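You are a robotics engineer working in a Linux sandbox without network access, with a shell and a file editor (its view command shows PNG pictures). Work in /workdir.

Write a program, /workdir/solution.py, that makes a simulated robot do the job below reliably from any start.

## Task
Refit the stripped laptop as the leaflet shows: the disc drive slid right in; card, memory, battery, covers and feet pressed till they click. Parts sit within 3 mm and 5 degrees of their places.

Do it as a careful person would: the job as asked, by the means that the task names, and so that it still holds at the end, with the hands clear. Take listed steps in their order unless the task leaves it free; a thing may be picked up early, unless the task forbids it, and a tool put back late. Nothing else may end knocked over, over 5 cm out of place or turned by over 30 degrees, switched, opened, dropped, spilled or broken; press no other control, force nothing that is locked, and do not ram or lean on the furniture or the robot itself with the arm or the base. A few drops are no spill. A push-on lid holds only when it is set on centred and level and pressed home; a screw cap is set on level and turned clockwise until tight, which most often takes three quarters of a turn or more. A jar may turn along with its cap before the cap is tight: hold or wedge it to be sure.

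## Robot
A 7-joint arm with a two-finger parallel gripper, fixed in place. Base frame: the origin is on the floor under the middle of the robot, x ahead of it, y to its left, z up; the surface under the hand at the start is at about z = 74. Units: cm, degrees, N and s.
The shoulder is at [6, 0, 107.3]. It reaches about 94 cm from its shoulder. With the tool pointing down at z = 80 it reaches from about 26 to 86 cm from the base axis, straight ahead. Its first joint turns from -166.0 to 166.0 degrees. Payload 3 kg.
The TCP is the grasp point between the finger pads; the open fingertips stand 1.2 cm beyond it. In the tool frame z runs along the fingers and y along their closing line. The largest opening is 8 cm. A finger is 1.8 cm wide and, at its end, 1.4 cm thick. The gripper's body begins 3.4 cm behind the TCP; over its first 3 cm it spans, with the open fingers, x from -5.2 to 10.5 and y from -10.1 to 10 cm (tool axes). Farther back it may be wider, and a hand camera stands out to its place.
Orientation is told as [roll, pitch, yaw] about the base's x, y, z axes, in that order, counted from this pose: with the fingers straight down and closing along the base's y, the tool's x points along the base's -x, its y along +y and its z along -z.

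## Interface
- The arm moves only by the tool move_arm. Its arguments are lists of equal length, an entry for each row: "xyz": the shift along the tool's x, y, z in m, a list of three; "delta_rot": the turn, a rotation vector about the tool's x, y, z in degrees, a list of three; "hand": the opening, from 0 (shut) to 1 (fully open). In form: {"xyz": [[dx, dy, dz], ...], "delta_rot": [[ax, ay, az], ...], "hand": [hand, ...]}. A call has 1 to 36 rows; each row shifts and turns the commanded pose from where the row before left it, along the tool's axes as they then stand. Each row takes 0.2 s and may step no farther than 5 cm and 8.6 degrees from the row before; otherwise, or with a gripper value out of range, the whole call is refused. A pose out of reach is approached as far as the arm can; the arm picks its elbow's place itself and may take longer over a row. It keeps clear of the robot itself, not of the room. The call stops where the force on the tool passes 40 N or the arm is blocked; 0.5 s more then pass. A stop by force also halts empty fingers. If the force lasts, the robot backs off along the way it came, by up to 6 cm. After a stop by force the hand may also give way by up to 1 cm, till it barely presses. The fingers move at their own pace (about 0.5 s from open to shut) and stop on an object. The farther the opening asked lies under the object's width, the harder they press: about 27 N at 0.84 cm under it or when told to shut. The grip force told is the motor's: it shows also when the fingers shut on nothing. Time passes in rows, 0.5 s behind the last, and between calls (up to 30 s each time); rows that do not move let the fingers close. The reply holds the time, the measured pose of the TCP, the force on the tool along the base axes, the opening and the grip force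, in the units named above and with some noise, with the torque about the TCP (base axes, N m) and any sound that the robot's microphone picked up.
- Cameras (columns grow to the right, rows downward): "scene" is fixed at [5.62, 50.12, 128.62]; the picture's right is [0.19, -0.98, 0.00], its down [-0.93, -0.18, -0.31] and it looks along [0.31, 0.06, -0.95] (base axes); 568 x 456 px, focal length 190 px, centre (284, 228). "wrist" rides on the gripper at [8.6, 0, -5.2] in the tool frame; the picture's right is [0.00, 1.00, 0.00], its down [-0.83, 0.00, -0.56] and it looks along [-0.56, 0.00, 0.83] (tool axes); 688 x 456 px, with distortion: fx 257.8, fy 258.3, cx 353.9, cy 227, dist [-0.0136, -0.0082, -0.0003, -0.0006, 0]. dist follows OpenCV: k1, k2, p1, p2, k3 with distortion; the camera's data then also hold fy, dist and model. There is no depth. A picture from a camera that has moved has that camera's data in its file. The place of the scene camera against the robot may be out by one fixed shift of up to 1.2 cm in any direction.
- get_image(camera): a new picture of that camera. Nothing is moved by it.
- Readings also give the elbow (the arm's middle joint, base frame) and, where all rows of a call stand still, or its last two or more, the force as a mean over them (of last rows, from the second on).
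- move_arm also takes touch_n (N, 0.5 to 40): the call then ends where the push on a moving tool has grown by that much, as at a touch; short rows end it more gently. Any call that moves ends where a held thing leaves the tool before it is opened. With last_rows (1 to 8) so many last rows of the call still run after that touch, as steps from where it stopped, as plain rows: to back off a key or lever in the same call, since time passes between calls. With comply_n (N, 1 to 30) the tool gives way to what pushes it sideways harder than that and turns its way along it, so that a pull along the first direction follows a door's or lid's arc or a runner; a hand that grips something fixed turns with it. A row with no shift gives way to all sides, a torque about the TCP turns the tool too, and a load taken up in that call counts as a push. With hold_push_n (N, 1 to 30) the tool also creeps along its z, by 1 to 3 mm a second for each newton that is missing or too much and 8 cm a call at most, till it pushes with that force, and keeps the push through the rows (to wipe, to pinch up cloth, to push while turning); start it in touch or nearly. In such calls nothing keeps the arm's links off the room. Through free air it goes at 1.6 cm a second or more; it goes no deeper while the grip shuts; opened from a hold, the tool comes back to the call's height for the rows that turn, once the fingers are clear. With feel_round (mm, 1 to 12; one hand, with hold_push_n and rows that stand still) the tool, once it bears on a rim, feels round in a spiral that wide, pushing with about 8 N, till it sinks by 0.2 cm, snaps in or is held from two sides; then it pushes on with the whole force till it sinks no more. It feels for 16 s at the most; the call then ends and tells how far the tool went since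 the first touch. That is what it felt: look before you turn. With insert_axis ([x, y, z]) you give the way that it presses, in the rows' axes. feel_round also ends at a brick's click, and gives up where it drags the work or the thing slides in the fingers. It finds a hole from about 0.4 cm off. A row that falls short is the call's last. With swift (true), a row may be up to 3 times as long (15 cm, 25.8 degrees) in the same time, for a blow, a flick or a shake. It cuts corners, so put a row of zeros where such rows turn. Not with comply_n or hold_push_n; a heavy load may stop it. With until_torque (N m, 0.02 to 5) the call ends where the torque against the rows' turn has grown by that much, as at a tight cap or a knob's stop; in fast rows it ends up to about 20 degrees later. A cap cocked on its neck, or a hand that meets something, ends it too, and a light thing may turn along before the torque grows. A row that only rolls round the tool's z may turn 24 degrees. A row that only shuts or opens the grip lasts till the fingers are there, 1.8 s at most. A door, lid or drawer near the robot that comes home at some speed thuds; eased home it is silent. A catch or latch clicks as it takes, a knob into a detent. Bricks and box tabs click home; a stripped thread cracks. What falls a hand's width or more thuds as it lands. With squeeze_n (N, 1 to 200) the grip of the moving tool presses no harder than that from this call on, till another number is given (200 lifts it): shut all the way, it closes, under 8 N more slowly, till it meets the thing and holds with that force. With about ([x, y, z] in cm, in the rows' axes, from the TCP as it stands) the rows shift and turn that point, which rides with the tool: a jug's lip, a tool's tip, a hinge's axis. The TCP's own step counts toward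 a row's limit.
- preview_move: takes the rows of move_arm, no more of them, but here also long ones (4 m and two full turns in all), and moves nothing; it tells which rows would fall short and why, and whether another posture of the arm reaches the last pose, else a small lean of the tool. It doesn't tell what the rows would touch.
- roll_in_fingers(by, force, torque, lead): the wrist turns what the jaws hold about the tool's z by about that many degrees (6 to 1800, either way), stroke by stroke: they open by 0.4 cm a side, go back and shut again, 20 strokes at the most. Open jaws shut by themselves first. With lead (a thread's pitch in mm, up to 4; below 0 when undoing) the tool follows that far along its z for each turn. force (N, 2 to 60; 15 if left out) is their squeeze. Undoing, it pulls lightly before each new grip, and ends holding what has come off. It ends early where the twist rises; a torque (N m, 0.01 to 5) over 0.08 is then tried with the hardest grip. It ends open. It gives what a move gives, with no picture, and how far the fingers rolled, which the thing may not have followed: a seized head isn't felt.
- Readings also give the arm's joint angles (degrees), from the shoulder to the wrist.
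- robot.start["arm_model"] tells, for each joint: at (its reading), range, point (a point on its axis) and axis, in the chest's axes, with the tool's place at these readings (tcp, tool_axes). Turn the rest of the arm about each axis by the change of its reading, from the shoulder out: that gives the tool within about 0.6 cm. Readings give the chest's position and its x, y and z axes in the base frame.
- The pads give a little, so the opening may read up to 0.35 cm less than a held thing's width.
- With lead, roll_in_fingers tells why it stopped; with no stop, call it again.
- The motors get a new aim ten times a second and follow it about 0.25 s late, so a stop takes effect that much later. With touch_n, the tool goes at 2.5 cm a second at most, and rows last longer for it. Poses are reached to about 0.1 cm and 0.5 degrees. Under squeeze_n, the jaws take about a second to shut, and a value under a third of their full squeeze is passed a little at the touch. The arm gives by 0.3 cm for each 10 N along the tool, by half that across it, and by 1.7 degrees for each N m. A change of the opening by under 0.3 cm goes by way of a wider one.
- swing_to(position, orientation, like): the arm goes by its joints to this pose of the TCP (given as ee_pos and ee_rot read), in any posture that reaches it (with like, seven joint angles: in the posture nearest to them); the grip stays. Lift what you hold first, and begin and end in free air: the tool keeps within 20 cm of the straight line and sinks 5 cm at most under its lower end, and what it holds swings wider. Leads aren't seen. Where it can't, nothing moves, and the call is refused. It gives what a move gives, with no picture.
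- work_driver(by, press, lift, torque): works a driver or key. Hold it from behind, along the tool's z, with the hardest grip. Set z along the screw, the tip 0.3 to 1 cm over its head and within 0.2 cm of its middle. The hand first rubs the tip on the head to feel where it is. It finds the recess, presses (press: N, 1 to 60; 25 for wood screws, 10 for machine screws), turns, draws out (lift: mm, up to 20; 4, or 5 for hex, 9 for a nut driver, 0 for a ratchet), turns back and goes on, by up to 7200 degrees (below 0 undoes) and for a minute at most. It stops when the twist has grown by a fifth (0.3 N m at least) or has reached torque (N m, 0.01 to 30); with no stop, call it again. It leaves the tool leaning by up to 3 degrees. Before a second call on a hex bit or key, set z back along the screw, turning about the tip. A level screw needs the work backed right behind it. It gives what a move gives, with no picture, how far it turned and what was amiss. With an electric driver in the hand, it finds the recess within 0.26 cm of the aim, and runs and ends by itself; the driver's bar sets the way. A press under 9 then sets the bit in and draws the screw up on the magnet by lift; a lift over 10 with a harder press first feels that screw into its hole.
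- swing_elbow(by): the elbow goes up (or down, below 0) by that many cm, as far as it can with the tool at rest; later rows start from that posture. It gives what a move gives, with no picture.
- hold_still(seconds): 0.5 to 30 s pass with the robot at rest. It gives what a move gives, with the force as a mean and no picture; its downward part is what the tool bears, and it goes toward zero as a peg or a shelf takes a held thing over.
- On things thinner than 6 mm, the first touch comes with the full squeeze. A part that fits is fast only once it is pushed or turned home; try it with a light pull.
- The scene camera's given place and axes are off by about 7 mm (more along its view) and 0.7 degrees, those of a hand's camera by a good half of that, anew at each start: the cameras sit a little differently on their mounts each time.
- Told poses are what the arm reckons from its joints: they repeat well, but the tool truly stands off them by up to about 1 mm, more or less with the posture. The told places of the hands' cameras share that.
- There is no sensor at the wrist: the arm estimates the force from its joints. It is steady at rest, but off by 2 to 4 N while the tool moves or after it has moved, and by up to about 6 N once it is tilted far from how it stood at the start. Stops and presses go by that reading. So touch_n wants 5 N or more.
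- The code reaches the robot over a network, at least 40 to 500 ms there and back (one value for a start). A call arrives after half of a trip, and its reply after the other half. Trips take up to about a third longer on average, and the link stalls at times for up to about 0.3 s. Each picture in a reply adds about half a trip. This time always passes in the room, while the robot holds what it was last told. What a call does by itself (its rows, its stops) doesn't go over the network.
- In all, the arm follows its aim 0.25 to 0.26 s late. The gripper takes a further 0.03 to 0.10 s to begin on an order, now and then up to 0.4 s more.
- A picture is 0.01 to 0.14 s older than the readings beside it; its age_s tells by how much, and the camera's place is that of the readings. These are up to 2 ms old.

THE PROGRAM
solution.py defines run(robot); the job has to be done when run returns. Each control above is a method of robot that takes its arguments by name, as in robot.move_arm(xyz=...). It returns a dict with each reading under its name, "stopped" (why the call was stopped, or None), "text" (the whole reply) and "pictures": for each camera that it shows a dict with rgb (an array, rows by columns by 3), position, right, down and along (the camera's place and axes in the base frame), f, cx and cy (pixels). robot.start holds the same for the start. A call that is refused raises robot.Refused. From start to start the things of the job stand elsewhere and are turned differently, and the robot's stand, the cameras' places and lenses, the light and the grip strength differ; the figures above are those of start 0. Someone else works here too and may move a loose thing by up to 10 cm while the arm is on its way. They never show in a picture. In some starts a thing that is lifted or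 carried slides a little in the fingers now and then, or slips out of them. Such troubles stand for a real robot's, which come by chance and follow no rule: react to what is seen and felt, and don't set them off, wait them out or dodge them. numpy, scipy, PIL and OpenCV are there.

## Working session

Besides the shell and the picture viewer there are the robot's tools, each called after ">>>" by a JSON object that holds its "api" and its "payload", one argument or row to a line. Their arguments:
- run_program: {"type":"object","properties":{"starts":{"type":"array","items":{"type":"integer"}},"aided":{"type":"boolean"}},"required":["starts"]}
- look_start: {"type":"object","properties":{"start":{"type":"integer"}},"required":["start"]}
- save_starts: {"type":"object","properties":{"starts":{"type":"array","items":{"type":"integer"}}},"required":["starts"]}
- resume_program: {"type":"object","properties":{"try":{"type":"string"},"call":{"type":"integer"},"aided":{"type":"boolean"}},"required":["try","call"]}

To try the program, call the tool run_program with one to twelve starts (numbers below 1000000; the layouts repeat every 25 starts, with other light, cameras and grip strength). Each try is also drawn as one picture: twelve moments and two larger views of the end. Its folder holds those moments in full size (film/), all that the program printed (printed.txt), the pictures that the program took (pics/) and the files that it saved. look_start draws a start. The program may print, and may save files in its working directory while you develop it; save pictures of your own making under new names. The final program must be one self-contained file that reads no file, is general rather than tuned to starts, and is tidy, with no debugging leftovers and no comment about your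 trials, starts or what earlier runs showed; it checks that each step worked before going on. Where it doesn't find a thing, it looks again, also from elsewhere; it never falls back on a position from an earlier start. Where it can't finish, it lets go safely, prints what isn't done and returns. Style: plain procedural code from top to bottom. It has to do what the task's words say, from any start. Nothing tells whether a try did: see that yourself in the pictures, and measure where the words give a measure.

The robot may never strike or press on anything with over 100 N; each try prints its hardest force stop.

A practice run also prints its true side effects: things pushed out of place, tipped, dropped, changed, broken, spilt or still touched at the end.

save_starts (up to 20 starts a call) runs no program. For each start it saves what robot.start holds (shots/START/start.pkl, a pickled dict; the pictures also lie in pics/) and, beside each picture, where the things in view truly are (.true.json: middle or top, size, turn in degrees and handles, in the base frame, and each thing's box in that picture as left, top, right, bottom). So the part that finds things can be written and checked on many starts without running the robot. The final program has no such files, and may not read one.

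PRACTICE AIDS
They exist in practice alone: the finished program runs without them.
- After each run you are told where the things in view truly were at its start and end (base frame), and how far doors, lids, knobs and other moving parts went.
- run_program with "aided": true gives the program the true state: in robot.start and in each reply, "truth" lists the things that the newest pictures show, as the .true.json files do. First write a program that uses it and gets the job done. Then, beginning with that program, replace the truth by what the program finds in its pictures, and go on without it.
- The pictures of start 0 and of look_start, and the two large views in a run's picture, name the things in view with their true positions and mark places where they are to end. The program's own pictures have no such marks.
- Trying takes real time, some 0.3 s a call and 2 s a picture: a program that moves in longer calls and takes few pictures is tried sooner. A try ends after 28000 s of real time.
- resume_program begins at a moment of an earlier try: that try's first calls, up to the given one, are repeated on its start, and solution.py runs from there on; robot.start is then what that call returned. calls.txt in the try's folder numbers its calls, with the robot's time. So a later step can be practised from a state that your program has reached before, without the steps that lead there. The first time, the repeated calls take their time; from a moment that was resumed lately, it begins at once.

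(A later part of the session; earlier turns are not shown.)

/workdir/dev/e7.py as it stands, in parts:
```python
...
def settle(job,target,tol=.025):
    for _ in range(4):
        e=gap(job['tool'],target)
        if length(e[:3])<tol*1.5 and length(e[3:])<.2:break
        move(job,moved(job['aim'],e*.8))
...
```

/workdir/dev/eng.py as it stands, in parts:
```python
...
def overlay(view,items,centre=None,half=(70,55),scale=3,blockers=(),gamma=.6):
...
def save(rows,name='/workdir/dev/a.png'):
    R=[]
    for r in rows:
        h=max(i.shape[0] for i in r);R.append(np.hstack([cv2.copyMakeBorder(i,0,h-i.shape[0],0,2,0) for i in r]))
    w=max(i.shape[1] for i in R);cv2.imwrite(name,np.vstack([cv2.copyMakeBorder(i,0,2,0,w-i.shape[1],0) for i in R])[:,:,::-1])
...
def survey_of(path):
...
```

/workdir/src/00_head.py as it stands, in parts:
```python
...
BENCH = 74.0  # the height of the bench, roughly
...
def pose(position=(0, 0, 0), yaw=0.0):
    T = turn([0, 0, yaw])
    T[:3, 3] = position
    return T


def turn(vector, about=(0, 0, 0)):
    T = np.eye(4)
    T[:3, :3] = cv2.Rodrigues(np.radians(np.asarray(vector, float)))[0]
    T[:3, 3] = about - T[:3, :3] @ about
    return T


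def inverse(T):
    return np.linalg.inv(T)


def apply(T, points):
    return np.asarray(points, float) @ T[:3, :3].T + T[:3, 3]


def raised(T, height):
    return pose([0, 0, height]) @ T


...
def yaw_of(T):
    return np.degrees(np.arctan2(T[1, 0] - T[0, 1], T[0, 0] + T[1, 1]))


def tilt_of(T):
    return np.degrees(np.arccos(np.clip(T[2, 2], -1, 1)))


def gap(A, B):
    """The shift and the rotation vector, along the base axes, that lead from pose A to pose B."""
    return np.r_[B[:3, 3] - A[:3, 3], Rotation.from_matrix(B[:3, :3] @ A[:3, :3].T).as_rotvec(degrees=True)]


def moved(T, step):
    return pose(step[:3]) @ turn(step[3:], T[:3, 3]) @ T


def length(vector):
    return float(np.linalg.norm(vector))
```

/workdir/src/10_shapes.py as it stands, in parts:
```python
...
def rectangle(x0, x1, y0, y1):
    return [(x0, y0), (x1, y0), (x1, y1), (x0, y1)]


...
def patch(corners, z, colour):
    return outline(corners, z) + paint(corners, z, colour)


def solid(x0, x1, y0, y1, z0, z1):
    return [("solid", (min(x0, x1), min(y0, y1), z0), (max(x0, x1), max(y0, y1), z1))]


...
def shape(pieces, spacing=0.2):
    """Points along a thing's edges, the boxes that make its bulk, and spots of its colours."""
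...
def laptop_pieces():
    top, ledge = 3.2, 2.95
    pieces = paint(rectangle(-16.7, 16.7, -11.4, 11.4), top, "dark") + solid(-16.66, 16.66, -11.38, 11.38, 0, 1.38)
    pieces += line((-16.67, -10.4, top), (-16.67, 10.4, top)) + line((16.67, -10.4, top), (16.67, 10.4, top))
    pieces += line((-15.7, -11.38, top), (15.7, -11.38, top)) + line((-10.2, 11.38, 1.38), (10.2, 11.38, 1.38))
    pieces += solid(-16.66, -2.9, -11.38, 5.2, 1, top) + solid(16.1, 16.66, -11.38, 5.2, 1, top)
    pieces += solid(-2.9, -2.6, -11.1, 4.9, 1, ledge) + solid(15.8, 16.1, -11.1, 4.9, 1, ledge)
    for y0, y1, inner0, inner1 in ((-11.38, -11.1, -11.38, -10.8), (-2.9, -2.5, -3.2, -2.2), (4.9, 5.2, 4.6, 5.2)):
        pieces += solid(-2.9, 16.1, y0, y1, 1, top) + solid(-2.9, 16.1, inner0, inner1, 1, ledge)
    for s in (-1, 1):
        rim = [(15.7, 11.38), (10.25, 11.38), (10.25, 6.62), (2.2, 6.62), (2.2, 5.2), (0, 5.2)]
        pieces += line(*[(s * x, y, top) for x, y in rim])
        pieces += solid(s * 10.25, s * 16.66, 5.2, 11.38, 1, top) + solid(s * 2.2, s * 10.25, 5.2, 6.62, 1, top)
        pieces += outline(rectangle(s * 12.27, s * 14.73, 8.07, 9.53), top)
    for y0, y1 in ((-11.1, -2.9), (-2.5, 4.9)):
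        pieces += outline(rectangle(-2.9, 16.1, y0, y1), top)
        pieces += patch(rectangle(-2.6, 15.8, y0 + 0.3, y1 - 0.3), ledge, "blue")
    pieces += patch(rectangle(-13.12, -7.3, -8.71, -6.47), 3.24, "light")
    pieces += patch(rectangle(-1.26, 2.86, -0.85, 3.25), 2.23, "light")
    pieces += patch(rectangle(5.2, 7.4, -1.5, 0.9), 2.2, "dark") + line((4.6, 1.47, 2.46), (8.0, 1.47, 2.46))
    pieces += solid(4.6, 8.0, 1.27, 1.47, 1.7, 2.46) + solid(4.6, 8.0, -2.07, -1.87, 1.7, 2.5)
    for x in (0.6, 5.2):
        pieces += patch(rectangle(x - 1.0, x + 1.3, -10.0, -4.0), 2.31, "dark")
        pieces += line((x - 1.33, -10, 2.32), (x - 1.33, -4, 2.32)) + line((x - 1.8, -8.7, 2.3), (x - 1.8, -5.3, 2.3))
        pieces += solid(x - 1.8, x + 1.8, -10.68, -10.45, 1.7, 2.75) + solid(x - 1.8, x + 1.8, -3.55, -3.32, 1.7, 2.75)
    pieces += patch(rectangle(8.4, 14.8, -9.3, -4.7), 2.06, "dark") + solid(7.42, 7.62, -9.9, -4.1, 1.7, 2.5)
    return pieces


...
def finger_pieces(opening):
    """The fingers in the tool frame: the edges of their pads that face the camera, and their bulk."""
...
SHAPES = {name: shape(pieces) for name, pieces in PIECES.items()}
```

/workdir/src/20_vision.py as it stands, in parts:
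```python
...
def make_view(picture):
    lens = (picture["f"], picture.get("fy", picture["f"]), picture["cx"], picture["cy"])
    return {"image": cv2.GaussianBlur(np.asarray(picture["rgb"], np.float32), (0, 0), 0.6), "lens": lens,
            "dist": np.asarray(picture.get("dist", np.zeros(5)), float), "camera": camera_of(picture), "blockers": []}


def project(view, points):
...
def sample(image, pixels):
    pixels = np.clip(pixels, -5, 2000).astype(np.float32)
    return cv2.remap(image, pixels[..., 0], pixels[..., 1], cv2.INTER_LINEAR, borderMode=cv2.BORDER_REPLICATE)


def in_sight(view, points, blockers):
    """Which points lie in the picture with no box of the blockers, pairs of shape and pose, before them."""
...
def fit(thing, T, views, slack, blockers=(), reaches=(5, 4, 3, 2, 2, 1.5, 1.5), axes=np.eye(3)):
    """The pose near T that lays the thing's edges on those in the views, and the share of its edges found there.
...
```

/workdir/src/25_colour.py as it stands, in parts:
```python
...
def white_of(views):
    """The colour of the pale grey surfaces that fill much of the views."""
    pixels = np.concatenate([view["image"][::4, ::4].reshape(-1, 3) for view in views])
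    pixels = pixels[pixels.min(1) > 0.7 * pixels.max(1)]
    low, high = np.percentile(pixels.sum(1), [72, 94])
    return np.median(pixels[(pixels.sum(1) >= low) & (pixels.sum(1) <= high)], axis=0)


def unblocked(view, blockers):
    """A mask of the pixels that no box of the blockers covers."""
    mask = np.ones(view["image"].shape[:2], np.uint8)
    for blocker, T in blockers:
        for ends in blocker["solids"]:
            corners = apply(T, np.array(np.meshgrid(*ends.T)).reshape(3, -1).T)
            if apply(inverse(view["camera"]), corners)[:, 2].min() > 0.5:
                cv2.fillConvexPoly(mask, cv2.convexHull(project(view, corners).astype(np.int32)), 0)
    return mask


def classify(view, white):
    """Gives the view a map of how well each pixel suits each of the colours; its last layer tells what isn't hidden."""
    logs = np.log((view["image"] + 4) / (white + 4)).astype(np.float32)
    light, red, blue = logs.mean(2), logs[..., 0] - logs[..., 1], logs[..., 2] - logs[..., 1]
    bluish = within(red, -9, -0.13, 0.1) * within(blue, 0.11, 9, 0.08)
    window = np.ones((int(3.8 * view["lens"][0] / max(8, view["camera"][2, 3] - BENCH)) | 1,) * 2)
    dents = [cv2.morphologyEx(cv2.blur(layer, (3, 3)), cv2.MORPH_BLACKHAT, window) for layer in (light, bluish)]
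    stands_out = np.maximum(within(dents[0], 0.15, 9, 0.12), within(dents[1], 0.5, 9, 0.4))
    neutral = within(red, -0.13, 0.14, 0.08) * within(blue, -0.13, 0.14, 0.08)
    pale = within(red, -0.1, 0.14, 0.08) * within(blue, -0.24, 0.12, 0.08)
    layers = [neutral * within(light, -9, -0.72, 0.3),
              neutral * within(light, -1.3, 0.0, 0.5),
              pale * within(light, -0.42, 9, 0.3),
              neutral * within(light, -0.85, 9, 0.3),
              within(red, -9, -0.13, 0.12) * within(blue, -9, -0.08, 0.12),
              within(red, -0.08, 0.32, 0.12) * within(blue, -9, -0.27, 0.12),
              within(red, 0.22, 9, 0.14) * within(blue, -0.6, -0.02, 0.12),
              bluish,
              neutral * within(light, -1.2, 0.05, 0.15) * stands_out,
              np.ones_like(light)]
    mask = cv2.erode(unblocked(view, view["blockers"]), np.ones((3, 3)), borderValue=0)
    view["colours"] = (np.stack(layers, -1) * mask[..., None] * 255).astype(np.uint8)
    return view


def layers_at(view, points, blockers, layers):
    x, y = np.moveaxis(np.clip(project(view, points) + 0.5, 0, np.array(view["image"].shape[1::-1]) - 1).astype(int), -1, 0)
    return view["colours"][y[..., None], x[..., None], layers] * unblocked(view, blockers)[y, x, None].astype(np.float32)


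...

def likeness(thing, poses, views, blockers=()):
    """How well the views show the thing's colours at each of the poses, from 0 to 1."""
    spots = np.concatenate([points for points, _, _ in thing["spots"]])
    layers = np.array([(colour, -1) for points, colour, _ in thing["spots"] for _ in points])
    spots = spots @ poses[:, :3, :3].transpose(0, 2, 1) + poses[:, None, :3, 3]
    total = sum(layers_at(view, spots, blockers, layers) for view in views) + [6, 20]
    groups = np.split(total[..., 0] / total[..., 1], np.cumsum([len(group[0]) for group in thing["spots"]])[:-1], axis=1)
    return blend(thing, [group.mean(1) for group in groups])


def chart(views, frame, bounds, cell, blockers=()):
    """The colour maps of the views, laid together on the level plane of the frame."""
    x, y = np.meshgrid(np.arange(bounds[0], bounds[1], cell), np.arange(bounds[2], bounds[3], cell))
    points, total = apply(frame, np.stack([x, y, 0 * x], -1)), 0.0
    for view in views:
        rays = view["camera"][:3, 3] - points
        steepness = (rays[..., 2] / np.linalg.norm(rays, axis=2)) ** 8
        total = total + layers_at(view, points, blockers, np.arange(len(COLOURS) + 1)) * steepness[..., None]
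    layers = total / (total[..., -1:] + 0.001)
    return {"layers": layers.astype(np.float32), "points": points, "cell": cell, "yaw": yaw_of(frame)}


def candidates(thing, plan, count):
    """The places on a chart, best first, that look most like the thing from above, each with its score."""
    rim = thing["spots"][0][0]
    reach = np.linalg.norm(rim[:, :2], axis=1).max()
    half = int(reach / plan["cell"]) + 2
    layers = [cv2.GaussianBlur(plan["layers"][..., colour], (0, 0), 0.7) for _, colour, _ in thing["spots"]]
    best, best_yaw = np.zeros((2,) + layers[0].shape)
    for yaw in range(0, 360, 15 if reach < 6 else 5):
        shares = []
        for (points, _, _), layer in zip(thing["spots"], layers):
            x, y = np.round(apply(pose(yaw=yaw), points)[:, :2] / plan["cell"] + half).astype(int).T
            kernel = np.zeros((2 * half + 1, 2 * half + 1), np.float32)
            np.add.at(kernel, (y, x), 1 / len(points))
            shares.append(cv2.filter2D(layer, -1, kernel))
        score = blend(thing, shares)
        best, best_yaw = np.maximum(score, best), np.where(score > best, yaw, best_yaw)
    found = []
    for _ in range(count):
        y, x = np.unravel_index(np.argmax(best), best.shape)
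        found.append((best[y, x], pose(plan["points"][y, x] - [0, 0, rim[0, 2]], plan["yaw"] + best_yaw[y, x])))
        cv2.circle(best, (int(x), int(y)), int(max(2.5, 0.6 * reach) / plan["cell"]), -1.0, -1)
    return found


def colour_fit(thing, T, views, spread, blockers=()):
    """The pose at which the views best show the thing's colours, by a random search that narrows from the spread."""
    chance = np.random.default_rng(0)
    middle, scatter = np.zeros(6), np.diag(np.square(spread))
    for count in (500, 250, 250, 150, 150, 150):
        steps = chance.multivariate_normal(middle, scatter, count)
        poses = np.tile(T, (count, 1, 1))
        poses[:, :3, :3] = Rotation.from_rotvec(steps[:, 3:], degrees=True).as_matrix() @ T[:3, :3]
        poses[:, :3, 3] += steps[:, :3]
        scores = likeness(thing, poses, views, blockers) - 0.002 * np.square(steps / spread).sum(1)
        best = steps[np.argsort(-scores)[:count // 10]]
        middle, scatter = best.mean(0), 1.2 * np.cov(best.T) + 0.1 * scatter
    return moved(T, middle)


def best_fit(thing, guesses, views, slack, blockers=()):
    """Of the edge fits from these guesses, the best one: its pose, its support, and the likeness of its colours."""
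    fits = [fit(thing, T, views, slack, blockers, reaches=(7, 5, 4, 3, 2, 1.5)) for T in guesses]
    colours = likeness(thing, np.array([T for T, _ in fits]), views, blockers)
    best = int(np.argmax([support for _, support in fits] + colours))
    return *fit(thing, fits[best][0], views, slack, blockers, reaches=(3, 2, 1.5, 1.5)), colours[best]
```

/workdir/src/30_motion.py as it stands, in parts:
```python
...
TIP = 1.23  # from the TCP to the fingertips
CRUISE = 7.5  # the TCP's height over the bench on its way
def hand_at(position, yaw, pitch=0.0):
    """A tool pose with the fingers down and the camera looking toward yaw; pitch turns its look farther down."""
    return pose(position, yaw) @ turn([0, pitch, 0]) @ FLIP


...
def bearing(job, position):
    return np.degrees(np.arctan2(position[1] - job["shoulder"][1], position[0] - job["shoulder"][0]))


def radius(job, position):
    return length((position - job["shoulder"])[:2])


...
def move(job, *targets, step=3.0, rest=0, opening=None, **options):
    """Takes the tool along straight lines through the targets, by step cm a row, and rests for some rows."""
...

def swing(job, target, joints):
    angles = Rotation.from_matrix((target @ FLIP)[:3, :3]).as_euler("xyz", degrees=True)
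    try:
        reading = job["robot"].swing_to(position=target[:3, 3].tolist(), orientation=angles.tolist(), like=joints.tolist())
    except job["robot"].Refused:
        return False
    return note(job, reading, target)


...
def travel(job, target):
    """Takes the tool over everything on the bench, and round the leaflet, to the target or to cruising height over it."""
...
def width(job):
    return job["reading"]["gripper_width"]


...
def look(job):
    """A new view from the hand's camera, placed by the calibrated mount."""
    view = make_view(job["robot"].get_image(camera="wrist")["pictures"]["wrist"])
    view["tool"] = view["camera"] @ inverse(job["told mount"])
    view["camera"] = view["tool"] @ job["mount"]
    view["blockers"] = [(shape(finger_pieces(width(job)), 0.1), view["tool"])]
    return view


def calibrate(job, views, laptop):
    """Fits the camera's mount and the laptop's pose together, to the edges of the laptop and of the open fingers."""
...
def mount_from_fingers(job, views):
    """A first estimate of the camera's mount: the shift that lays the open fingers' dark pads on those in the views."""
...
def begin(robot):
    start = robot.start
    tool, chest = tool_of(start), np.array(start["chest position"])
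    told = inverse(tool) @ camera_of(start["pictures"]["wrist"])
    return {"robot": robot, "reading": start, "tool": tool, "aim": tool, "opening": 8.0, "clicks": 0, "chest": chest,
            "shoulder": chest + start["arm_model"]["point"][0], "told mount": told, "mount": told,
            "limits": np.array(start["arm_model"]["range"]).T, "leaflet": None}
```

View /workdir/dev/a.png

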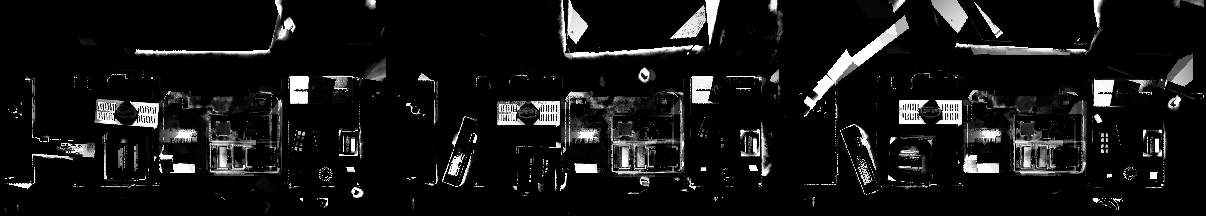

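```bash
cd /workdir && python3 - <<'E'
s=open('src/25_colour.py').read()
s=s.replace('''    layers = [cv2.GaussianBlur(plan["layers"][..., colour], (0, 0), 0.7) for _, colour, _ in thing["spots"]]
''','''    layers = [cv2.GaussianBlur(plan["layers"][..., colour], (0, 0), 0.7) for _, colour, _ in thing["spots"]]
    layers[0] += 0.3 * (1 - plan["layers"][..., -1])
''')
s=s.replace('''                cv2.fillConvexPoly(mask, cv2.convexHull(project(view, corners).astype(np.int32)), 0)
    return mask''','''                cv2.fillConvexPoly(mask, cv2.convexHull(project(view, corners).astype(np.int32)), 0)
    return cv2.erode(mask, np.ones((5, 5)), borderValue=0)


def without(views, blockers):
    """The views with what the blockers cover blanked out of their colour maps."""
    return [dict(view, colours=view["colours"] * unblocked(view, blockers)[..., None]) for view in views]''')
s=s.replace('''    mask = cv2.erode(unblocked(view, view["blockers"]), np.ones((3, 3)), borderValue=0)
    view["colours"] = (np.stack(layers, -1) * mask[..., None] * 255).astype(np.uint8)''','''    view["colours"] = (np.stack(layers, -1) * 255).astype(np.uint8) * unblocked(view, view["blockers"])[..., None]''')
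s=s.replace("def layers_at(view, points, blockers, layers)","def layers_at(view, points, layers)").replace(" * unblocked(view, blockers)[y, x, None].astype(np.float32)",".astype(np.float32)")
s=s.replace("def likeness(thing, poses, views, blockers=())","def likeness(thing, poses, views)").replace("layers_at(view, spots, blockers, layers)","layers_at(view, spots, layers)")
s=s.replace("def chart(views, frame, bounds, cell, blockers=())","def chart(views, frame, bounds, cell)").replace("layers_at(view, points, blockers, np","layers_at(view, points, np")
s=s.replace("def colour_fit(thing, T, views, spread, blockers=())","def colour_fit(thing, T, views, spread)").replace("likeness(thing, poses, views, blockers)","likeness(thing, poses, views)")
a=s.index('def best_fit')
s=s[:a]+'''def slide(thing, T, views, spread, blockers):
    """The pose, shifted on the level by up to spread, at which most of the thing's edges show contrast; and their share."""
    ticks = np.linspace(-spread, spread, 2 * int(spread / 0.12) + 1)
    shifts = np.stack(np.meshgrid(ticks, ticks, 0), -1).reshape(-1, 1, 3)
    total, count = np.zeros(len(shifts)), 10
    for view in views:
        points = apply(T, thing["points"])
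        seen = in_sight(view, points, [(thing, T)] + list(blockers))
        if seen.any():
            points, tangents = points[seen], thing["tangents"][seen] @ T[:3, :3].T
            along = project(view, points + 0.01 * tangents) - project(view, points)
            across = 1.5 * along[:, ::-1] * [1, -1] / (np.linalg.norm(along, axis=1, keepdims=True) + 1e-9)
            pixels = project(view, points + shifts)
            one, other = sample(view["image"], pixels + across), sample(view["image"], pixels - across)
            contrast = np.square(one - other).sum(2) / (8 + 0.06 * (one + other).mean(2)) ** 2
            total, count = total + (contrast / (1 + contrast)).sum(1), count + len(points)
    return pose(shifts[np.argmax(total), 0]) @ T, total.max() / count


def best_fit(thing, guesses, views, slack, blockers=()):
    """The best edge fit from any of the guesses: its pose, its support, and the likeness of its colours."""
    guesses = sorted((slide(thing, T, views, slack[0], blockers) for T in guesses), key=lambda guess: -guess[1])
    fits = [fit(thing, T, views, slack, blockers, reaches=(6, 5, 4, 3, 2, 1.5)) for T, _ in guesses[:6]]
    colours = likeness(thing, np.array([T for T, _ in fits]), views)
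    best = int(np.argmax([support for _, support in fits] + colours))
    return *fit(thing, fits[best][0], views, slack, blockers, reaches=(3, 2, 1.5, 1.5)), colours[best]


'''
open('src/25_colour.py','w').write(s)

s=open('src/10_shapes.py').read()
s=s.replace('''    pieces += patch(rectangle(-1.26, 2.86, -0.85, 3.25), 2.23, "light")
''','''    pieces += patch(rectangle(-1.26, 2.86, -0.85, 3.25), 2.23, "light")
    pieces += solid(-1.26, -1.0, -0.85, 3.25, 1.7, 2.23) + solid(2.6, 2.86, -0.85, 3.25, 1.7, 2.23)
''').replace("solid(7.42, 7.62, -9.9, -4.1, 1.7, 2.5)","solid(7.42, 7.62, -9.9, -4.1, 1.7, 2.55)")
s=s.rstrip('\n')+'''

# The leaflet's steps: each part, and where its frame belongs in the laptop's.
STEPS = [("processor", (0.8, 1.2, 1.96)), ("fan", (11.4, 0.4, 1.7)), ("heat pipe", (0.8, 1.2, 1.7)),
         ("card", (6.3, -0.3, 2.2)), ("memory", (5.2, -7, 2.3)), ("memory", (0.6, -7, 2.3)),
         ("disk", (11.6, -7, 2.06)), ("drive", (-10.5, -3.6, 1.47)),
         ("vented cover", (6.6, 1.2, 2.97)), ("plain cover", (6.6, -7, 2.97)), ("battery", (0, 9.02, 1.38)),
         ("foot", (13.5, 8.8, 2.72)), ("foot", (-13.5, 8.8, 2.72))]

# Where a part can be gripped, best first: x, y, height of the fingertips, yaw of the hand, width there.
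GRIPS = {
    "processor": [(0, 0, 0.03, 0, 3.5), (0, 0, 0.03, 90, 3.5)],
    "fan": [(0, 0, 0.42, 90, 4.8), (0, 0, 0.42, 0, 4.8)],
    "heat pipe": [(0.5, 0, 0.6, 0, 3.6), (0, -1.0, 0.3, 90, 5.7), (9.4, 2.6, 0.2, 0, 1.0), (12, 2.6, 0.2, 0, 1.0)],
    "card": [(0, 0, 0.03, 90, 2.7), (0, 0, 0.03, 0, 3.0)],
    "memory": [(0, 0, 0.03, 90, 3.0), (0, 0, 0.03, 0, 6.76)],
    "disk": [(0, 0, 0.5, 0, 5.4)],
    "drive": [(-6.38, -7.33, 0.1, 90, 0.55), (-6.38, 7.33, 0.1, -90, 0.55)],
    "vented cover": [(0, 0, 0.3, 0, 1.4)],
    "plain cover": [(0, 0, 0.3, 0, 1.4)],
    "battery": [(0, 0, 1.2, 0, 4.75), (0, 0, 0.4, 0, 4.75)],
    "foot": [(0, 0, 0.65, 90, 2.4), (0, 0, 0.65, 0, 1.4)],
}

# The parts that click home, with the height of the face to press on.
CLICKS = {"card": 0.32, "memory": 0.3, "vented cover": 1.08, "plain cover": 1.08, "battery": 1.86, "foot": 1.6}

# The turns about its upright that leave a part looking and fitting the same.
TURNS = {"fan": (0, 90, 180, 270), "vented cover": (0, 180), "plain cover": (0, 180), "foot": (0, 180)}


'''
open('src/10_shapes.py','w').write(s)

s=open('src/30_motion.py').read()
s=s.replace('''    view["blockers"] = [(shape(finger_pieces(width(job)), 0.1), view["tool"])]
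    return view
''','''    view["blockers"] = [(shape(finger_pieces(width(job)), 0.1), view["tool"])]
    job["tool"] = view["tool"]
    return classify(view, white_of([view]) if job["white"] is None else job["white"])
''')
s=s.replace('''"leaflet": None}''','''"white": None, "laptop": pose([0, 0, BENCH]), "leaflet": None,
            "parts": [{"name": name, "seat": pose(seat), "pose": None, "fitted": False, "tried": []} for name, seat in STEPS]}''')
s=s.replace('''def swing(''','''def settle(job, target):
    """Brings the tool to the target, making up for what the arm falls short by."""
    whole = move(job, target, step=1.0)
    for _ in range(3):
        error = gap(job["tool"], target)
        if not whole or length(error[:3]) > 0.5 or (length(error[:3]) < 0.035 and length(error[3:]) < 0.3):
            break
        whole = move(job, moved(job["aim"], 0.8 * error))
    return whole


def swing(''')
open('src/30_motion.py','w').write(s.rstrip('\n')+'\n\n\n')
E
cat > src/40_find.py <<'E'
# ---------------------------------------------------------------- what lies where

def place_of(job, part):
    return job["laptop"] @ part["seat"] if part["fitted"] else part["pose"]


def parts_besides(job, part):
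    return [(SHAPES[other["name"]], place_of(job, other)) for other in job["parts"]
            if other is not part and place_of(job, other) is not None]


def things_besides(job, part):
    return [(SHAPES["laptop"], job["laptop"])] + parts_besides(job, part)


def middle_of(name, T):
    solids = SHAPES[name]["solids"]
    return apply(T, (solids[:, 0].min(0) + solids[:, 1].max(0)) / 2)


def corners_of(name, T):
    return apply(T, np.concatenate([np.array(np.meshgrid(*ends.T)).reshape(3, -1).T for ends in SHAPES[name]["solids"]]))


def grid(*ticks):
    return np.stack(np.meshgrid(*ticks), -1).reshape(-1, len(ticks))


def hand_points(narrow, wide):
    """Points on the hand, each with the room it needs, while the fingers go between two openings."""
    fingers = np.r_[grid(np.linspace(-0.9, 0.9, 9), np.linspace(narrow / 2 + 0.03, wide / 2 + 1.37, 12), TIP, 0.0),
                    grid((-0.9, 0, 0.9), np.linspace(narrow / 2 + 0.03, wide / 2 + 1.5, 4), (0.3, -0.7), 0.0),
                    grid((-1, 0, 1), wide / 2 + 2.8, -2.4, 0.3)]
    wrist = [(7 * np.cos(a), 7 * np.sin(a), z, 1.5) for a in np.arange(12) * np.pi / 6 for z in (-15, -20, -25, -30)]
    return np.r_[fingers, fingers * [1, -1, 1, 1], grid(np.linspace(-4, 3.2, 7), np.linspace(-10, 10, 17), (-3.6, -8, -12), 0.6),
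                 grid(np.linspace(7.5, 10.5, 4), np.linspace(-2.2, 2.2, 5), (-4, -8), 0.6), wrist]


def hand_clear(job, tool, narrow, wide, things):
    """Whether the hand at this pose keeps off the bench, the leaflet and the things, and out from under them."""
    points = hand_points(narrow, wide)
    points, room = apply(tool, points[:, :3]), points[:, 3]
    if np.any(points[:, 2] - 1.5 * room < job["laptop"][2, 3] - 0.1):
        return False
    if job["leaflet"] is not None:
        x, y, z = apply(inverse(job["leaflet"]), points).T
        if np.any((np.abs(x) < 21.4 + room) & (y < 30 + room) & (z < 0.4 + room)):
            return False
    for thing, T in things:
        local = apply(inverse(T), points)[:, None]
        low, high = thing["solids"][:, 0] - [0, 0, 2], thing["solids"][:, 1]
        if np.any(np.minimum(local - low, high - local).min(2) > -room[:, None]):
            return False
    return True


def look_at(job, point, side=0.0, height=CRUISE, pitch=0.0):
    """A view of the point from as nearly over it as the hand can go, turned by side from the arm's direction."""
    places = grid(np.arange(-18, 13, 3), np.arange(-9, 10, 3), (0, -30, 30))
    for ahead, left, extra in sorted(places, key=lambda place: length(place / [1, 1, 5])):
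        toward = bearing(job, point)
        position = apply(pose([point[0], point[1], job["laptop"][2, 3] + height], toward), [ahead, left, 0])
        tool = hand_at(position, toward + side + extra, pitch)
        x, y, z = apply(inverse(tool @ job["mount"]), point)
        if (33 < radius(job, position) < 76 - pitch / 4 and abs(x) < 0.7 * z and -0.55 * z < y < 0.6 * z
                and hand_clear(job, raised(tool, -1), 8, 8, [])):
            if travel(job, tool):
                break
    move(job, rest=1, opening=8)
    return look(job)


def find_laptop(job):
    """Finds the laptop in the room's picture or by looking round, and calibrates the hand's camera on it."""
    laptop, level, bounds = SHAPES["laptop"], pose([0, 0, BENCH + 3.2]), (-60, 105, -100, 100)
    scene = make_view(job["robot"].start["pictures"]["scene"])
    plan = chart([classify(scene, white_of([scene]))], level, bounds, 0.7)
    plan["layers"][np.linalg.norm(plan["points"][..., :2], axis=2) < 24] = 0
    bearings = [bearing(job, T[:3, 3]) for _, T in candidates(laptop, plan, 6) if 25 < radius(job, T[:3, 3]) < 75]
    for toward in bearings[:2] + [bearing(job, job["tool"][:3, 3]) + turned for turned in (0, 45, -45, 90, -90)]:
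        if not travel(job, hand_at(apply(pose([*job["shoulder"][:2], BENCH + 18], toward), [40, 0, 0]), toward, 12)):
            continue
        views = [look(job)]
        rough = candidates(laptop, chart(views, level, bounds, 0.7), 1)[0][1]
        rough = colour_fit(laptop, rough, views, [0.7, 0.7, 0.1, 0.1, 0.1, 3])
        found, support, colours = best_fit(laptop, [rough], views, [0.8, 0.8, 0.8, 0.5, 0.5, 2])
        if support > 0.4 and colours > 0.55:
            break
    else:
        return False
    job["laptop"] = pose([*found[:2, 3], BENCH], yaw_of(found))
    for point, side in (([7, -3, 0], -80), ([5, -2, 0], 0), ([1, -3, 0], 80)):
        views.append(look_at(job, apply(job["laptop"], point), side, 9))
    mount_from_fingers(job, views)
    job["laptop"] = best_fit(laptop, [job["laptop"]], views, [1.2, 1.2, 0.5, 0.05, 0.05, 2])[0]
    views[0] = look_at(job, job["laptop"][:3, 3], 0, 15, 20)
    job["laptop"] = calibrate(job, views, job["laptop"])
    job["views"] = views
    return True


def track_laptop(job, views, blockers):
    """Brings the laptop's pose up to date, for it lies loose on the bench; tells whether the views show it."""
    laptop = SHAPES["laptop"]
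    found, support = fit(laptop, job["laptop"], views, [0.3, 0.3, 0.03, 0.01, 0.01, 1], blockers)
    if support < 0.45:
        guesses = [job["laptop"] @ pose(yaw=yaw) for yaw in np.arange(-6, 6.1, 1.5)]
        found, support, _ = best_fit(laptop, guesses, views, [1.5, 1.5, 0.03, 0.01, 0.01, 2], blockers)
    if support > 0.35:
        job["laptop"] = pose(found[:3, 3], yaw_of(found))
    return support > 0.35


def find_leaflet(job, views):
    leaflet, lean = SHAPES["leaflet"], turn([63, 0, 0])
    poses = np.array([job["laptop"] @ pose([x, y, 0], yaw) @ lean
                      for x, y, yaw in grid(np.arange(-24, 25, 1.5), np.arange(14, 42), (-5, 0, 5))])
    rough = colour_fit(leaflet, poses[np.argmax(likeness(leaflet, poses, views))], views, [1, 1, 0.01, 0.1, 0.1, 4])
    guesses = [moved(rough, [0, 0, 0, 0, 0, yaw]) for yaw in (-4, -2, 0, 2, 4)]
    found, _, colours = best_fit(leaflet, guesses, views, [1, 1, 0.05, 0.1, 0.1, 3])
    if colours > 0.62:
        job["leaflet"] = found
    return colours > 0.62


def pin_down(job, part, T, views):
    """The part's exact pose near T, and how sure that is: about 0.7 for a good match, under 0.45 for none."""
    name, blockers = part["name"], things_besides(job, part)
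    thing, middle = SHAPES[name], middle_of(name, T)
    views = sorted(views, key=lambda view: -in_sight(view, apply(T, thing["points"]), []).mean()
                   / length(view["camera"][:3, 3] - middle))[:3]
    x, y, _ = np.abs(apply(inverse(job["laptop"]), middle))
    ground = job["laptop"][2, 3] + (3.2 if x < 16.7 and y < 11.4 else 0.15)
    if name == "foot":
        lies = (np.eye(4), pose([0, 0.8, 0.7]) @ turn([90, 0, 0]), pose([-0.8, 0, 1.2]) @ turn([0, 90, 0]))
        guesses = [T] + [pose([*middle[:2], ground], yaw) @ lie for yaw in range(0, 180, 12) for lie in lies]
        slack = [1.0, 1.0, 0.2, 0.5, 0.5, 8]
    else:
        tilt = 15 if name in ("processor", "card", "memory") else 4
        turns = (0,) if name in TURNS else (0, 90, 180, 270) if name in ("processor", "card") else (0, 180)
        guesses = [T] + [colour_fit(thing, turn(T[:3, 2] * yaw, middle) @ T, views, [0.5, 0.5, 0.6, tilt, tilt, 10])
                         for yaw in turns]
        slack = [0.4, 0.4, 0.4, tilt / 2, tilt / 2, 5]
    found, support, colours = best_fit(thing, guesses, views, slack, blockers)
    if abs(found[2, 3] - job["laptop"][2, 3] - 2.2) > 2.6:
        return found, 0.0
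    return found, support ** 0.65 * colours ** 0.35


def find_parts(job, views, on_laptop=False):
    """Seeks each part whose place isn't known in the views, leaving out what other things account for."""
    known = parts_besides(job, None) if on_laptop else things_besides(job, None)
    if job["leaflet"] is not None:
        known.append((shape(solid(-21.3, 21.3, -0.5, 12, -0.1, 0)), job["leaflet"]))
    unexplained = without(views, known)
    for part in sorted(job["parts"], key=lambda part: ("drive", "vented cover", part["name"]).index(part["name"])):
        if place_of(job, part) is None:
            plan = chart(unexplained, raised(job["laptop"], 3.2 if on_laptop else 1.5), (-66, 56, -24, 42), 0.3)
            best = 0.5
            for score, rough in candidates(SHAPES[part["name"]], plan, 8 if part["name"] == "foot" else 5):
                if score > 0.25 and best < 0.68:
                    found, sure = pin_down(job, part, rough, views)
                    taken = any(length(middle_of(part["name"], found) - apply(T, thing["solids"][0].mean(0))) < 1.2
                                for thing, T in parts_besides(job, part))
                    if sure > best and not taken:
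                        part["pose"], best = found, sure
            if part["pose"] is not None:
                unexplained = without(unexplained, [(SHAPES[part["name"]], part["pose"])])


def survey(job, side=0.0):
    """Looks the bench over, on both sides of the laptop, for the leaflet and the loose parts."""
    views = job["views"] + [look_at(job, apply(job["laptop"], [0, 6, 0]), side, 14)]
    job["white"] = white_of(views) if job["white"] is None else job["white"]
    views = [classify(view, job["white"]) for view in views]
    if not find_leaflet(job, views):
        views += [look_at(job, apply(job["laptop"], [x, 4, 0]), -x, 16, -8) for x in (-12, 12)]
        find_leaflet(job, views)
    for x, y, pitch in ((-28, 6, 10), (-44, -8, 15), (0, -14, 25), (33, -8, 20), (33, 9, 8)):
        views.append(look_at(job, apply(job["laptop"], [x, y, 0]), side, 14, pitch))
    find_leaflet(job, views)
    find_parts(job, views)
    job["views"] = []
    return views


def search(job, part, near):
    """Looks for a part that isn't where it was: first round that point, then over the whole bench from two sides."""
    part["pose"] = None
    for side in (None, -25, 25):
        views = survey(job, side) if side else [look_at(job, near, turned, 13, 20) for turned in (-35, 35)]
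        for on_laptop in (False, True):
            if part["pose"] is None:
                find_parts(job, views, on_laptop)
        if part["pose"] is not None:
            return True
    return False


def locate(job, part):
    """Measures a loose part's pose in two close views, searching for it if need be; gives the views, or None."""
    for _ in range(3):
        if part["pose"] is None and not search(job, part, job["tool"][:3, 3]):
            return None
        middle = middle_of(part["name"], part["pose"])
        height = max(CRUISE, min(12, np.ptp(SHAPES[part["name"]]["points"][:, 0])))
        views = [look_at(job, middle, side, height, 2 * (height - CRUISE)) for side in (-40, 40)]
        found, sure = pin_down(job, part, part["pose"], views)
        part["pose"] = found if sure > 0.5 else None
        if sure > 0.5:
            return views
    return None


E
cat > /tmp/a.py <<'E'
exec(open('/workdir/dev/eng.py').read())
_p=pin_down
def pin_down(job,part,T,views):
    t0=time.time();r=_p(job,part,T,views);print('   ',part['name'],apply(inverse(job['laptop']),r[0][:3,3]).round(1),'tilt %.0f sure %.2f %.1fs'%(tilt_of(r[0]),r[1],time.time()-t0));return r
for r in ('25','42','44'):
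    S=survey_of(f'runs/012_start{r}/survey.pkl');job=S['job'];V=S['views'];t0=time.time()
    job['parts']=[{"name": name, "seat": pose(seat), "pose": None, "fitted": False, "tried": []} for name, seat in STEPS]
    w=white_of(V[:4]+V[6:7]);print(w,white_of(V));[classify(v,w) for v in V];print(find_leaflet(job,V[:4]+V[6:7]),gap(np.eye(4),inverse(job['laptop'])@job['leaflet']@turn([-63,0,0])))
    find_parts(job,V)
    print([(p['name'],None if p['pose'] is None else round(min(length(gap(G,p['pose'])[:2]) for G in S['P'][p['name']]),1)) for p in job['parts']],time.time()-t0)
E
python3 /tmp/a.py
```

```text
[173. 172. 165.] [175. 175. 169.]
True [-6.19 27.51  0.14  0.01 -0.11 -2.43]
    drive [-28.1  -7.    1.4] tilt 1 sure 0.69 0.4s
    vented cover [-28.1   6.2   1.3] tilt 1 sure 0.88 0.2s
    processor [ 23.9 -11.5   1.3] tilt 1 sure 0.85 0.4s
    fan [ 31.4 -12.2   1.4] tilt 2 sure 0.84 0.1s
    heat pipe [-36.5  14.8   1.2] tilt 1 sure 0.70 0.3s
    card [ 39.1 -11.3   1.1] tilt 19 sure 0.43 0.5s
    card [ 42.  -11.8   0.2] tilt 14 sure 0.31 0.5s
    memory [23.7 -2.4  1.4] tilt 1 sure 0.74 0.4s
    memory [30.  -1.8  1.3] tilt 1 sure 0.76 0.5s
    disk [38.1 -2.8  1.4] tilt 0 sure 0.76 0.4s
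    plain cover [30.2 13.   1.4] tilt 0 sure 0.80 0.2s
    battery [-47.6  -4.4   0.2] tilt 1 sure 0.81 0.5s
    foot [ 41.1 -18.8   0.8] tilt 90 sure 0.64 0.7s
    foot [-57.7 -14.7   1.3] tilt 90 sure 0.38 0.5s
    foot [ 39.  -11.7   1.4] tilt 90 sure 0.63 0.8s
    foot [20.8 33.2  0.9] tilt 90 sure 0.74 0.8s
    foot [ 41.1 -18.8   0.8] tilt 90 sure 0.64 0.7s
    foot [-57.7 -14.7   1.3] tilt 90 sure 0.38 0.5s
    foot [ 39.  -11.7   1.4] tilt 90 sure 0.63 0.8s
    foot [18.1 36.8  0.1] tilt 0 sure 0.34 0.7s
    foot [45.6 39.6  0.8] tilt 90 sure 0.07 0.8s
    foot [54.9 10.4  0.9] tilt 90 sure 0.51 0.7s
    foot [16.9 41.5  1.4] tilt 90 sure 0.31 0.7s
    foot [-59.1 -15.6   0.1] tilt 0 sure 0.50 0.6s
[('processor', 0.0), ('fan', 0.1), ('heat pipe', 0.2), ('card', None), ('memory', 0.0), ('memory', 0.1), ('disk', 0.1), ('drive', 0.1), ('vented cover', 0.2), ('plain cover', 0.1), ('battery', 0.1), ('foot', 0.7), ('foot', 0.9)] 27.780028581619263
[153. 142. 131.] [155. 144. 133.]
True [ 4.68 27.4   0.22 -0.01 -0.17  3.46]
    drive [-25.  -10.4   1.5] tilt 1 sure 0.72 0.4s
    vented cover [-28.3   6.2   1.2] tilt 0 sure 0.76 0.4s
    processor [ 24.3 -10.9   1.1] tilt 32 sure 0.79 0.5s
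    fan [ 31.5 -12.1   1.2] tilt 0 sure 0.77 0.2s
    heat pipe [-36.6  14.7   1.1] tilt 2 sure 0.64 0.5s
    heat pipe [-26.3  17.3   0.5] tilt 18 sure 0.35 0.5s
    heat pipe [-61.7   6.2   0.6] tilt 9 sure 0.35 0.4s
    card [ 39.3 -10.8   1.1] tilt 6 sure 0.44 0.8s
    memory [30.5 -2.7  1.3] tilt 0 sure 0.69 0.5s
    memory [25.   1.6  0.9] tilt 11 sure 0.73 0.5s
    disk [-46.4 -16.2   0.7] tilt 8 sure 0.24 0.4s
    disk [38.1 -2.8  1.3] tilt 0 sure 0.71 0.5s
    plain cover [30.2 13.   1.3] tilt 0 sure 0.79 0.3s
    battery [-48.2  -5.5   0.1] tilt 2 sure 0.86 0.4s
    foot [ 39.3 -11.1   1.4] tilt 90 sure 0.49 0.9s
    foot [ 6.9 18.7 -0. ] tilt 0 sure 0.73 1.2s
    foot [ 39.3 -11.1   1.4] tilt 90 sure 0.49 0.9s
    foot [ 41.7 -11.1  -0.1] tilt 0 sure 0.35 0.9s
    foot [17.7 25.1  0.9] tilt 90 sure 0.32 1.2s
    foot [12.8 24.7  0.9] tilt 90 sure 0.34 1.1s
    foot [26.1 33.   0.1] tilt 0 sure 0.36 0.8s
    foot [-13.5  27.    0.3] tilt 0 sure 0.28 1.1s
    foot [-2.7 23.8  0.8] tilt 90 sure 0.28 1.2s
    foot [-17.5  28.7   0.9] tilt 90 sure 0.30 0.9s
[('processor', 0.1), ('fan', 0.0), ('heat pipe', 0.1), ('card', None), ('memory', 0.0), ('memory', 0.1), ('disk', 0.0), ('drive', 0.1), ('vented cover', 0.1), ('plain cover', 0.1), ('battery', 0.1), ('foot', 0.0), ('foot', None)] 35.02247619628906
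[150. 158. 147.] [152. 161. 150.]
True [-1.09 28.46  0.13  0.05 -0.04 -3.84]
    drive [-34.1  -7.8   1.2] tilt 7 sure 0.83 0.5s
    vented cover [-28.2   6.5   1.3] tilt 1 sure 0.86 0.4s
    processor [ 25.3 -12.6   0.9] tilt 29 sure 0.58 0.6s
    processor [ 38.  -12.5   1.6] tilt 7 sure 0.46 0.5s
    processor [24.3 -1.7  1.3] tilt 4 sure 0.36 0.5s
    fan [ 31.6 -11.9   1.2] tilt 2 sure 0.78 0.2s
    heat pipe [-36.5  14.9   1.4] tilt 1 sure 0.71 0.4s
    card [ 38.7 -12.8   1.3] tilt 1 sure 0.77 0.4s
    memory [24.  -2.9  1.3] tilt 0 sure 0.76 0.3s
    memory [29.7 -0.2  1.3] tilt 17 sure 0.72 0.3s
    disk [38.2 -2.9  1.3] tilt 1 sure 0.78 0.3s
    plain cover [30.1 12.1  1.4] tilt 0 sure 0.69 0.2s
    battery [-48.9  -8.    0.3] tilt 2 sure 0.88 0.3s
    foot [22.   4.6  0.3] tilt 0 sure 0.73 0.7s
    foot [16.9 25.8  0.5] tilt 90 sure 0.35 0.7s
    foot [45.9  9.7  0.2] tilt 0 sure 0.79 0.5s
[('processor', 0.1), ('fan', 0.1), ('heat pipe', 0.1), ('card', 0.1), ('memory', 0.0), ('memory', 0.0), ('disk', 0.1), ('drive', 0.2), ('vented cover', 0.1), ('plain cover', 0.0), ('battery', 0.2), ('foot', 0.1), ('foot', 0.1)] 22.77590847015381
```

```bash
cd /workdir && cat > /tmp/a.py <<'E'
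exec(open('/workdir/dev/eng.py').read())
rows=[]
def cls(v,ks,c,half,scale): return overlay(dict(v,image=v['colours'][...,ks].astype(np.float32)),[],c,half,scale,gamma=1)
for r,n,i in (('25','card',0),('42','card',0),('42','foot',0),('25','foot',0),('25','foot',1)):
    S=survey_of(f'runs/012_start{r}/survey.pkl');job=S['job'];V=S['views'];t0=time.time()
    job['parts']=[{"name": name, "seat": pose(seat), "pose": None, "fitted": False, "tried": []} for name, seat in STEPS]
    w=white_of(V);[classify(v,w) for v in V];T=S['P'][n][i]
    part=[p for p in job['parts'] if p['name']==n][0];F,s=pin_down(job,part,T,V);print(s,tilt_of(F))
    VV=sorted(V,key=lambda v:-in_sight(v,apply(T,SHAPES[n]['points']),[]).mean()/length(v['camera'][:3,3]-T[:3,3]))[:3]
    c=middle_of(n,T);rows.append([im for v in VV for im in(overlay(v,[(SHAPES[n],F)],c,(38,38),3),cls(v,[5,4,2] if n=='card' else [8,8,0],c,(38,38),3))])
save(rows)
E
python3 /tmp/a.py
```

```text
0.6898736380605553 36.450463195668085
0.5575106804758002 35.82983930769183
0.6420166684948077 0.08388760823624483
0.7344057698880879 0.10377860829114877
0.6487864563972929 90.0976899958195
```

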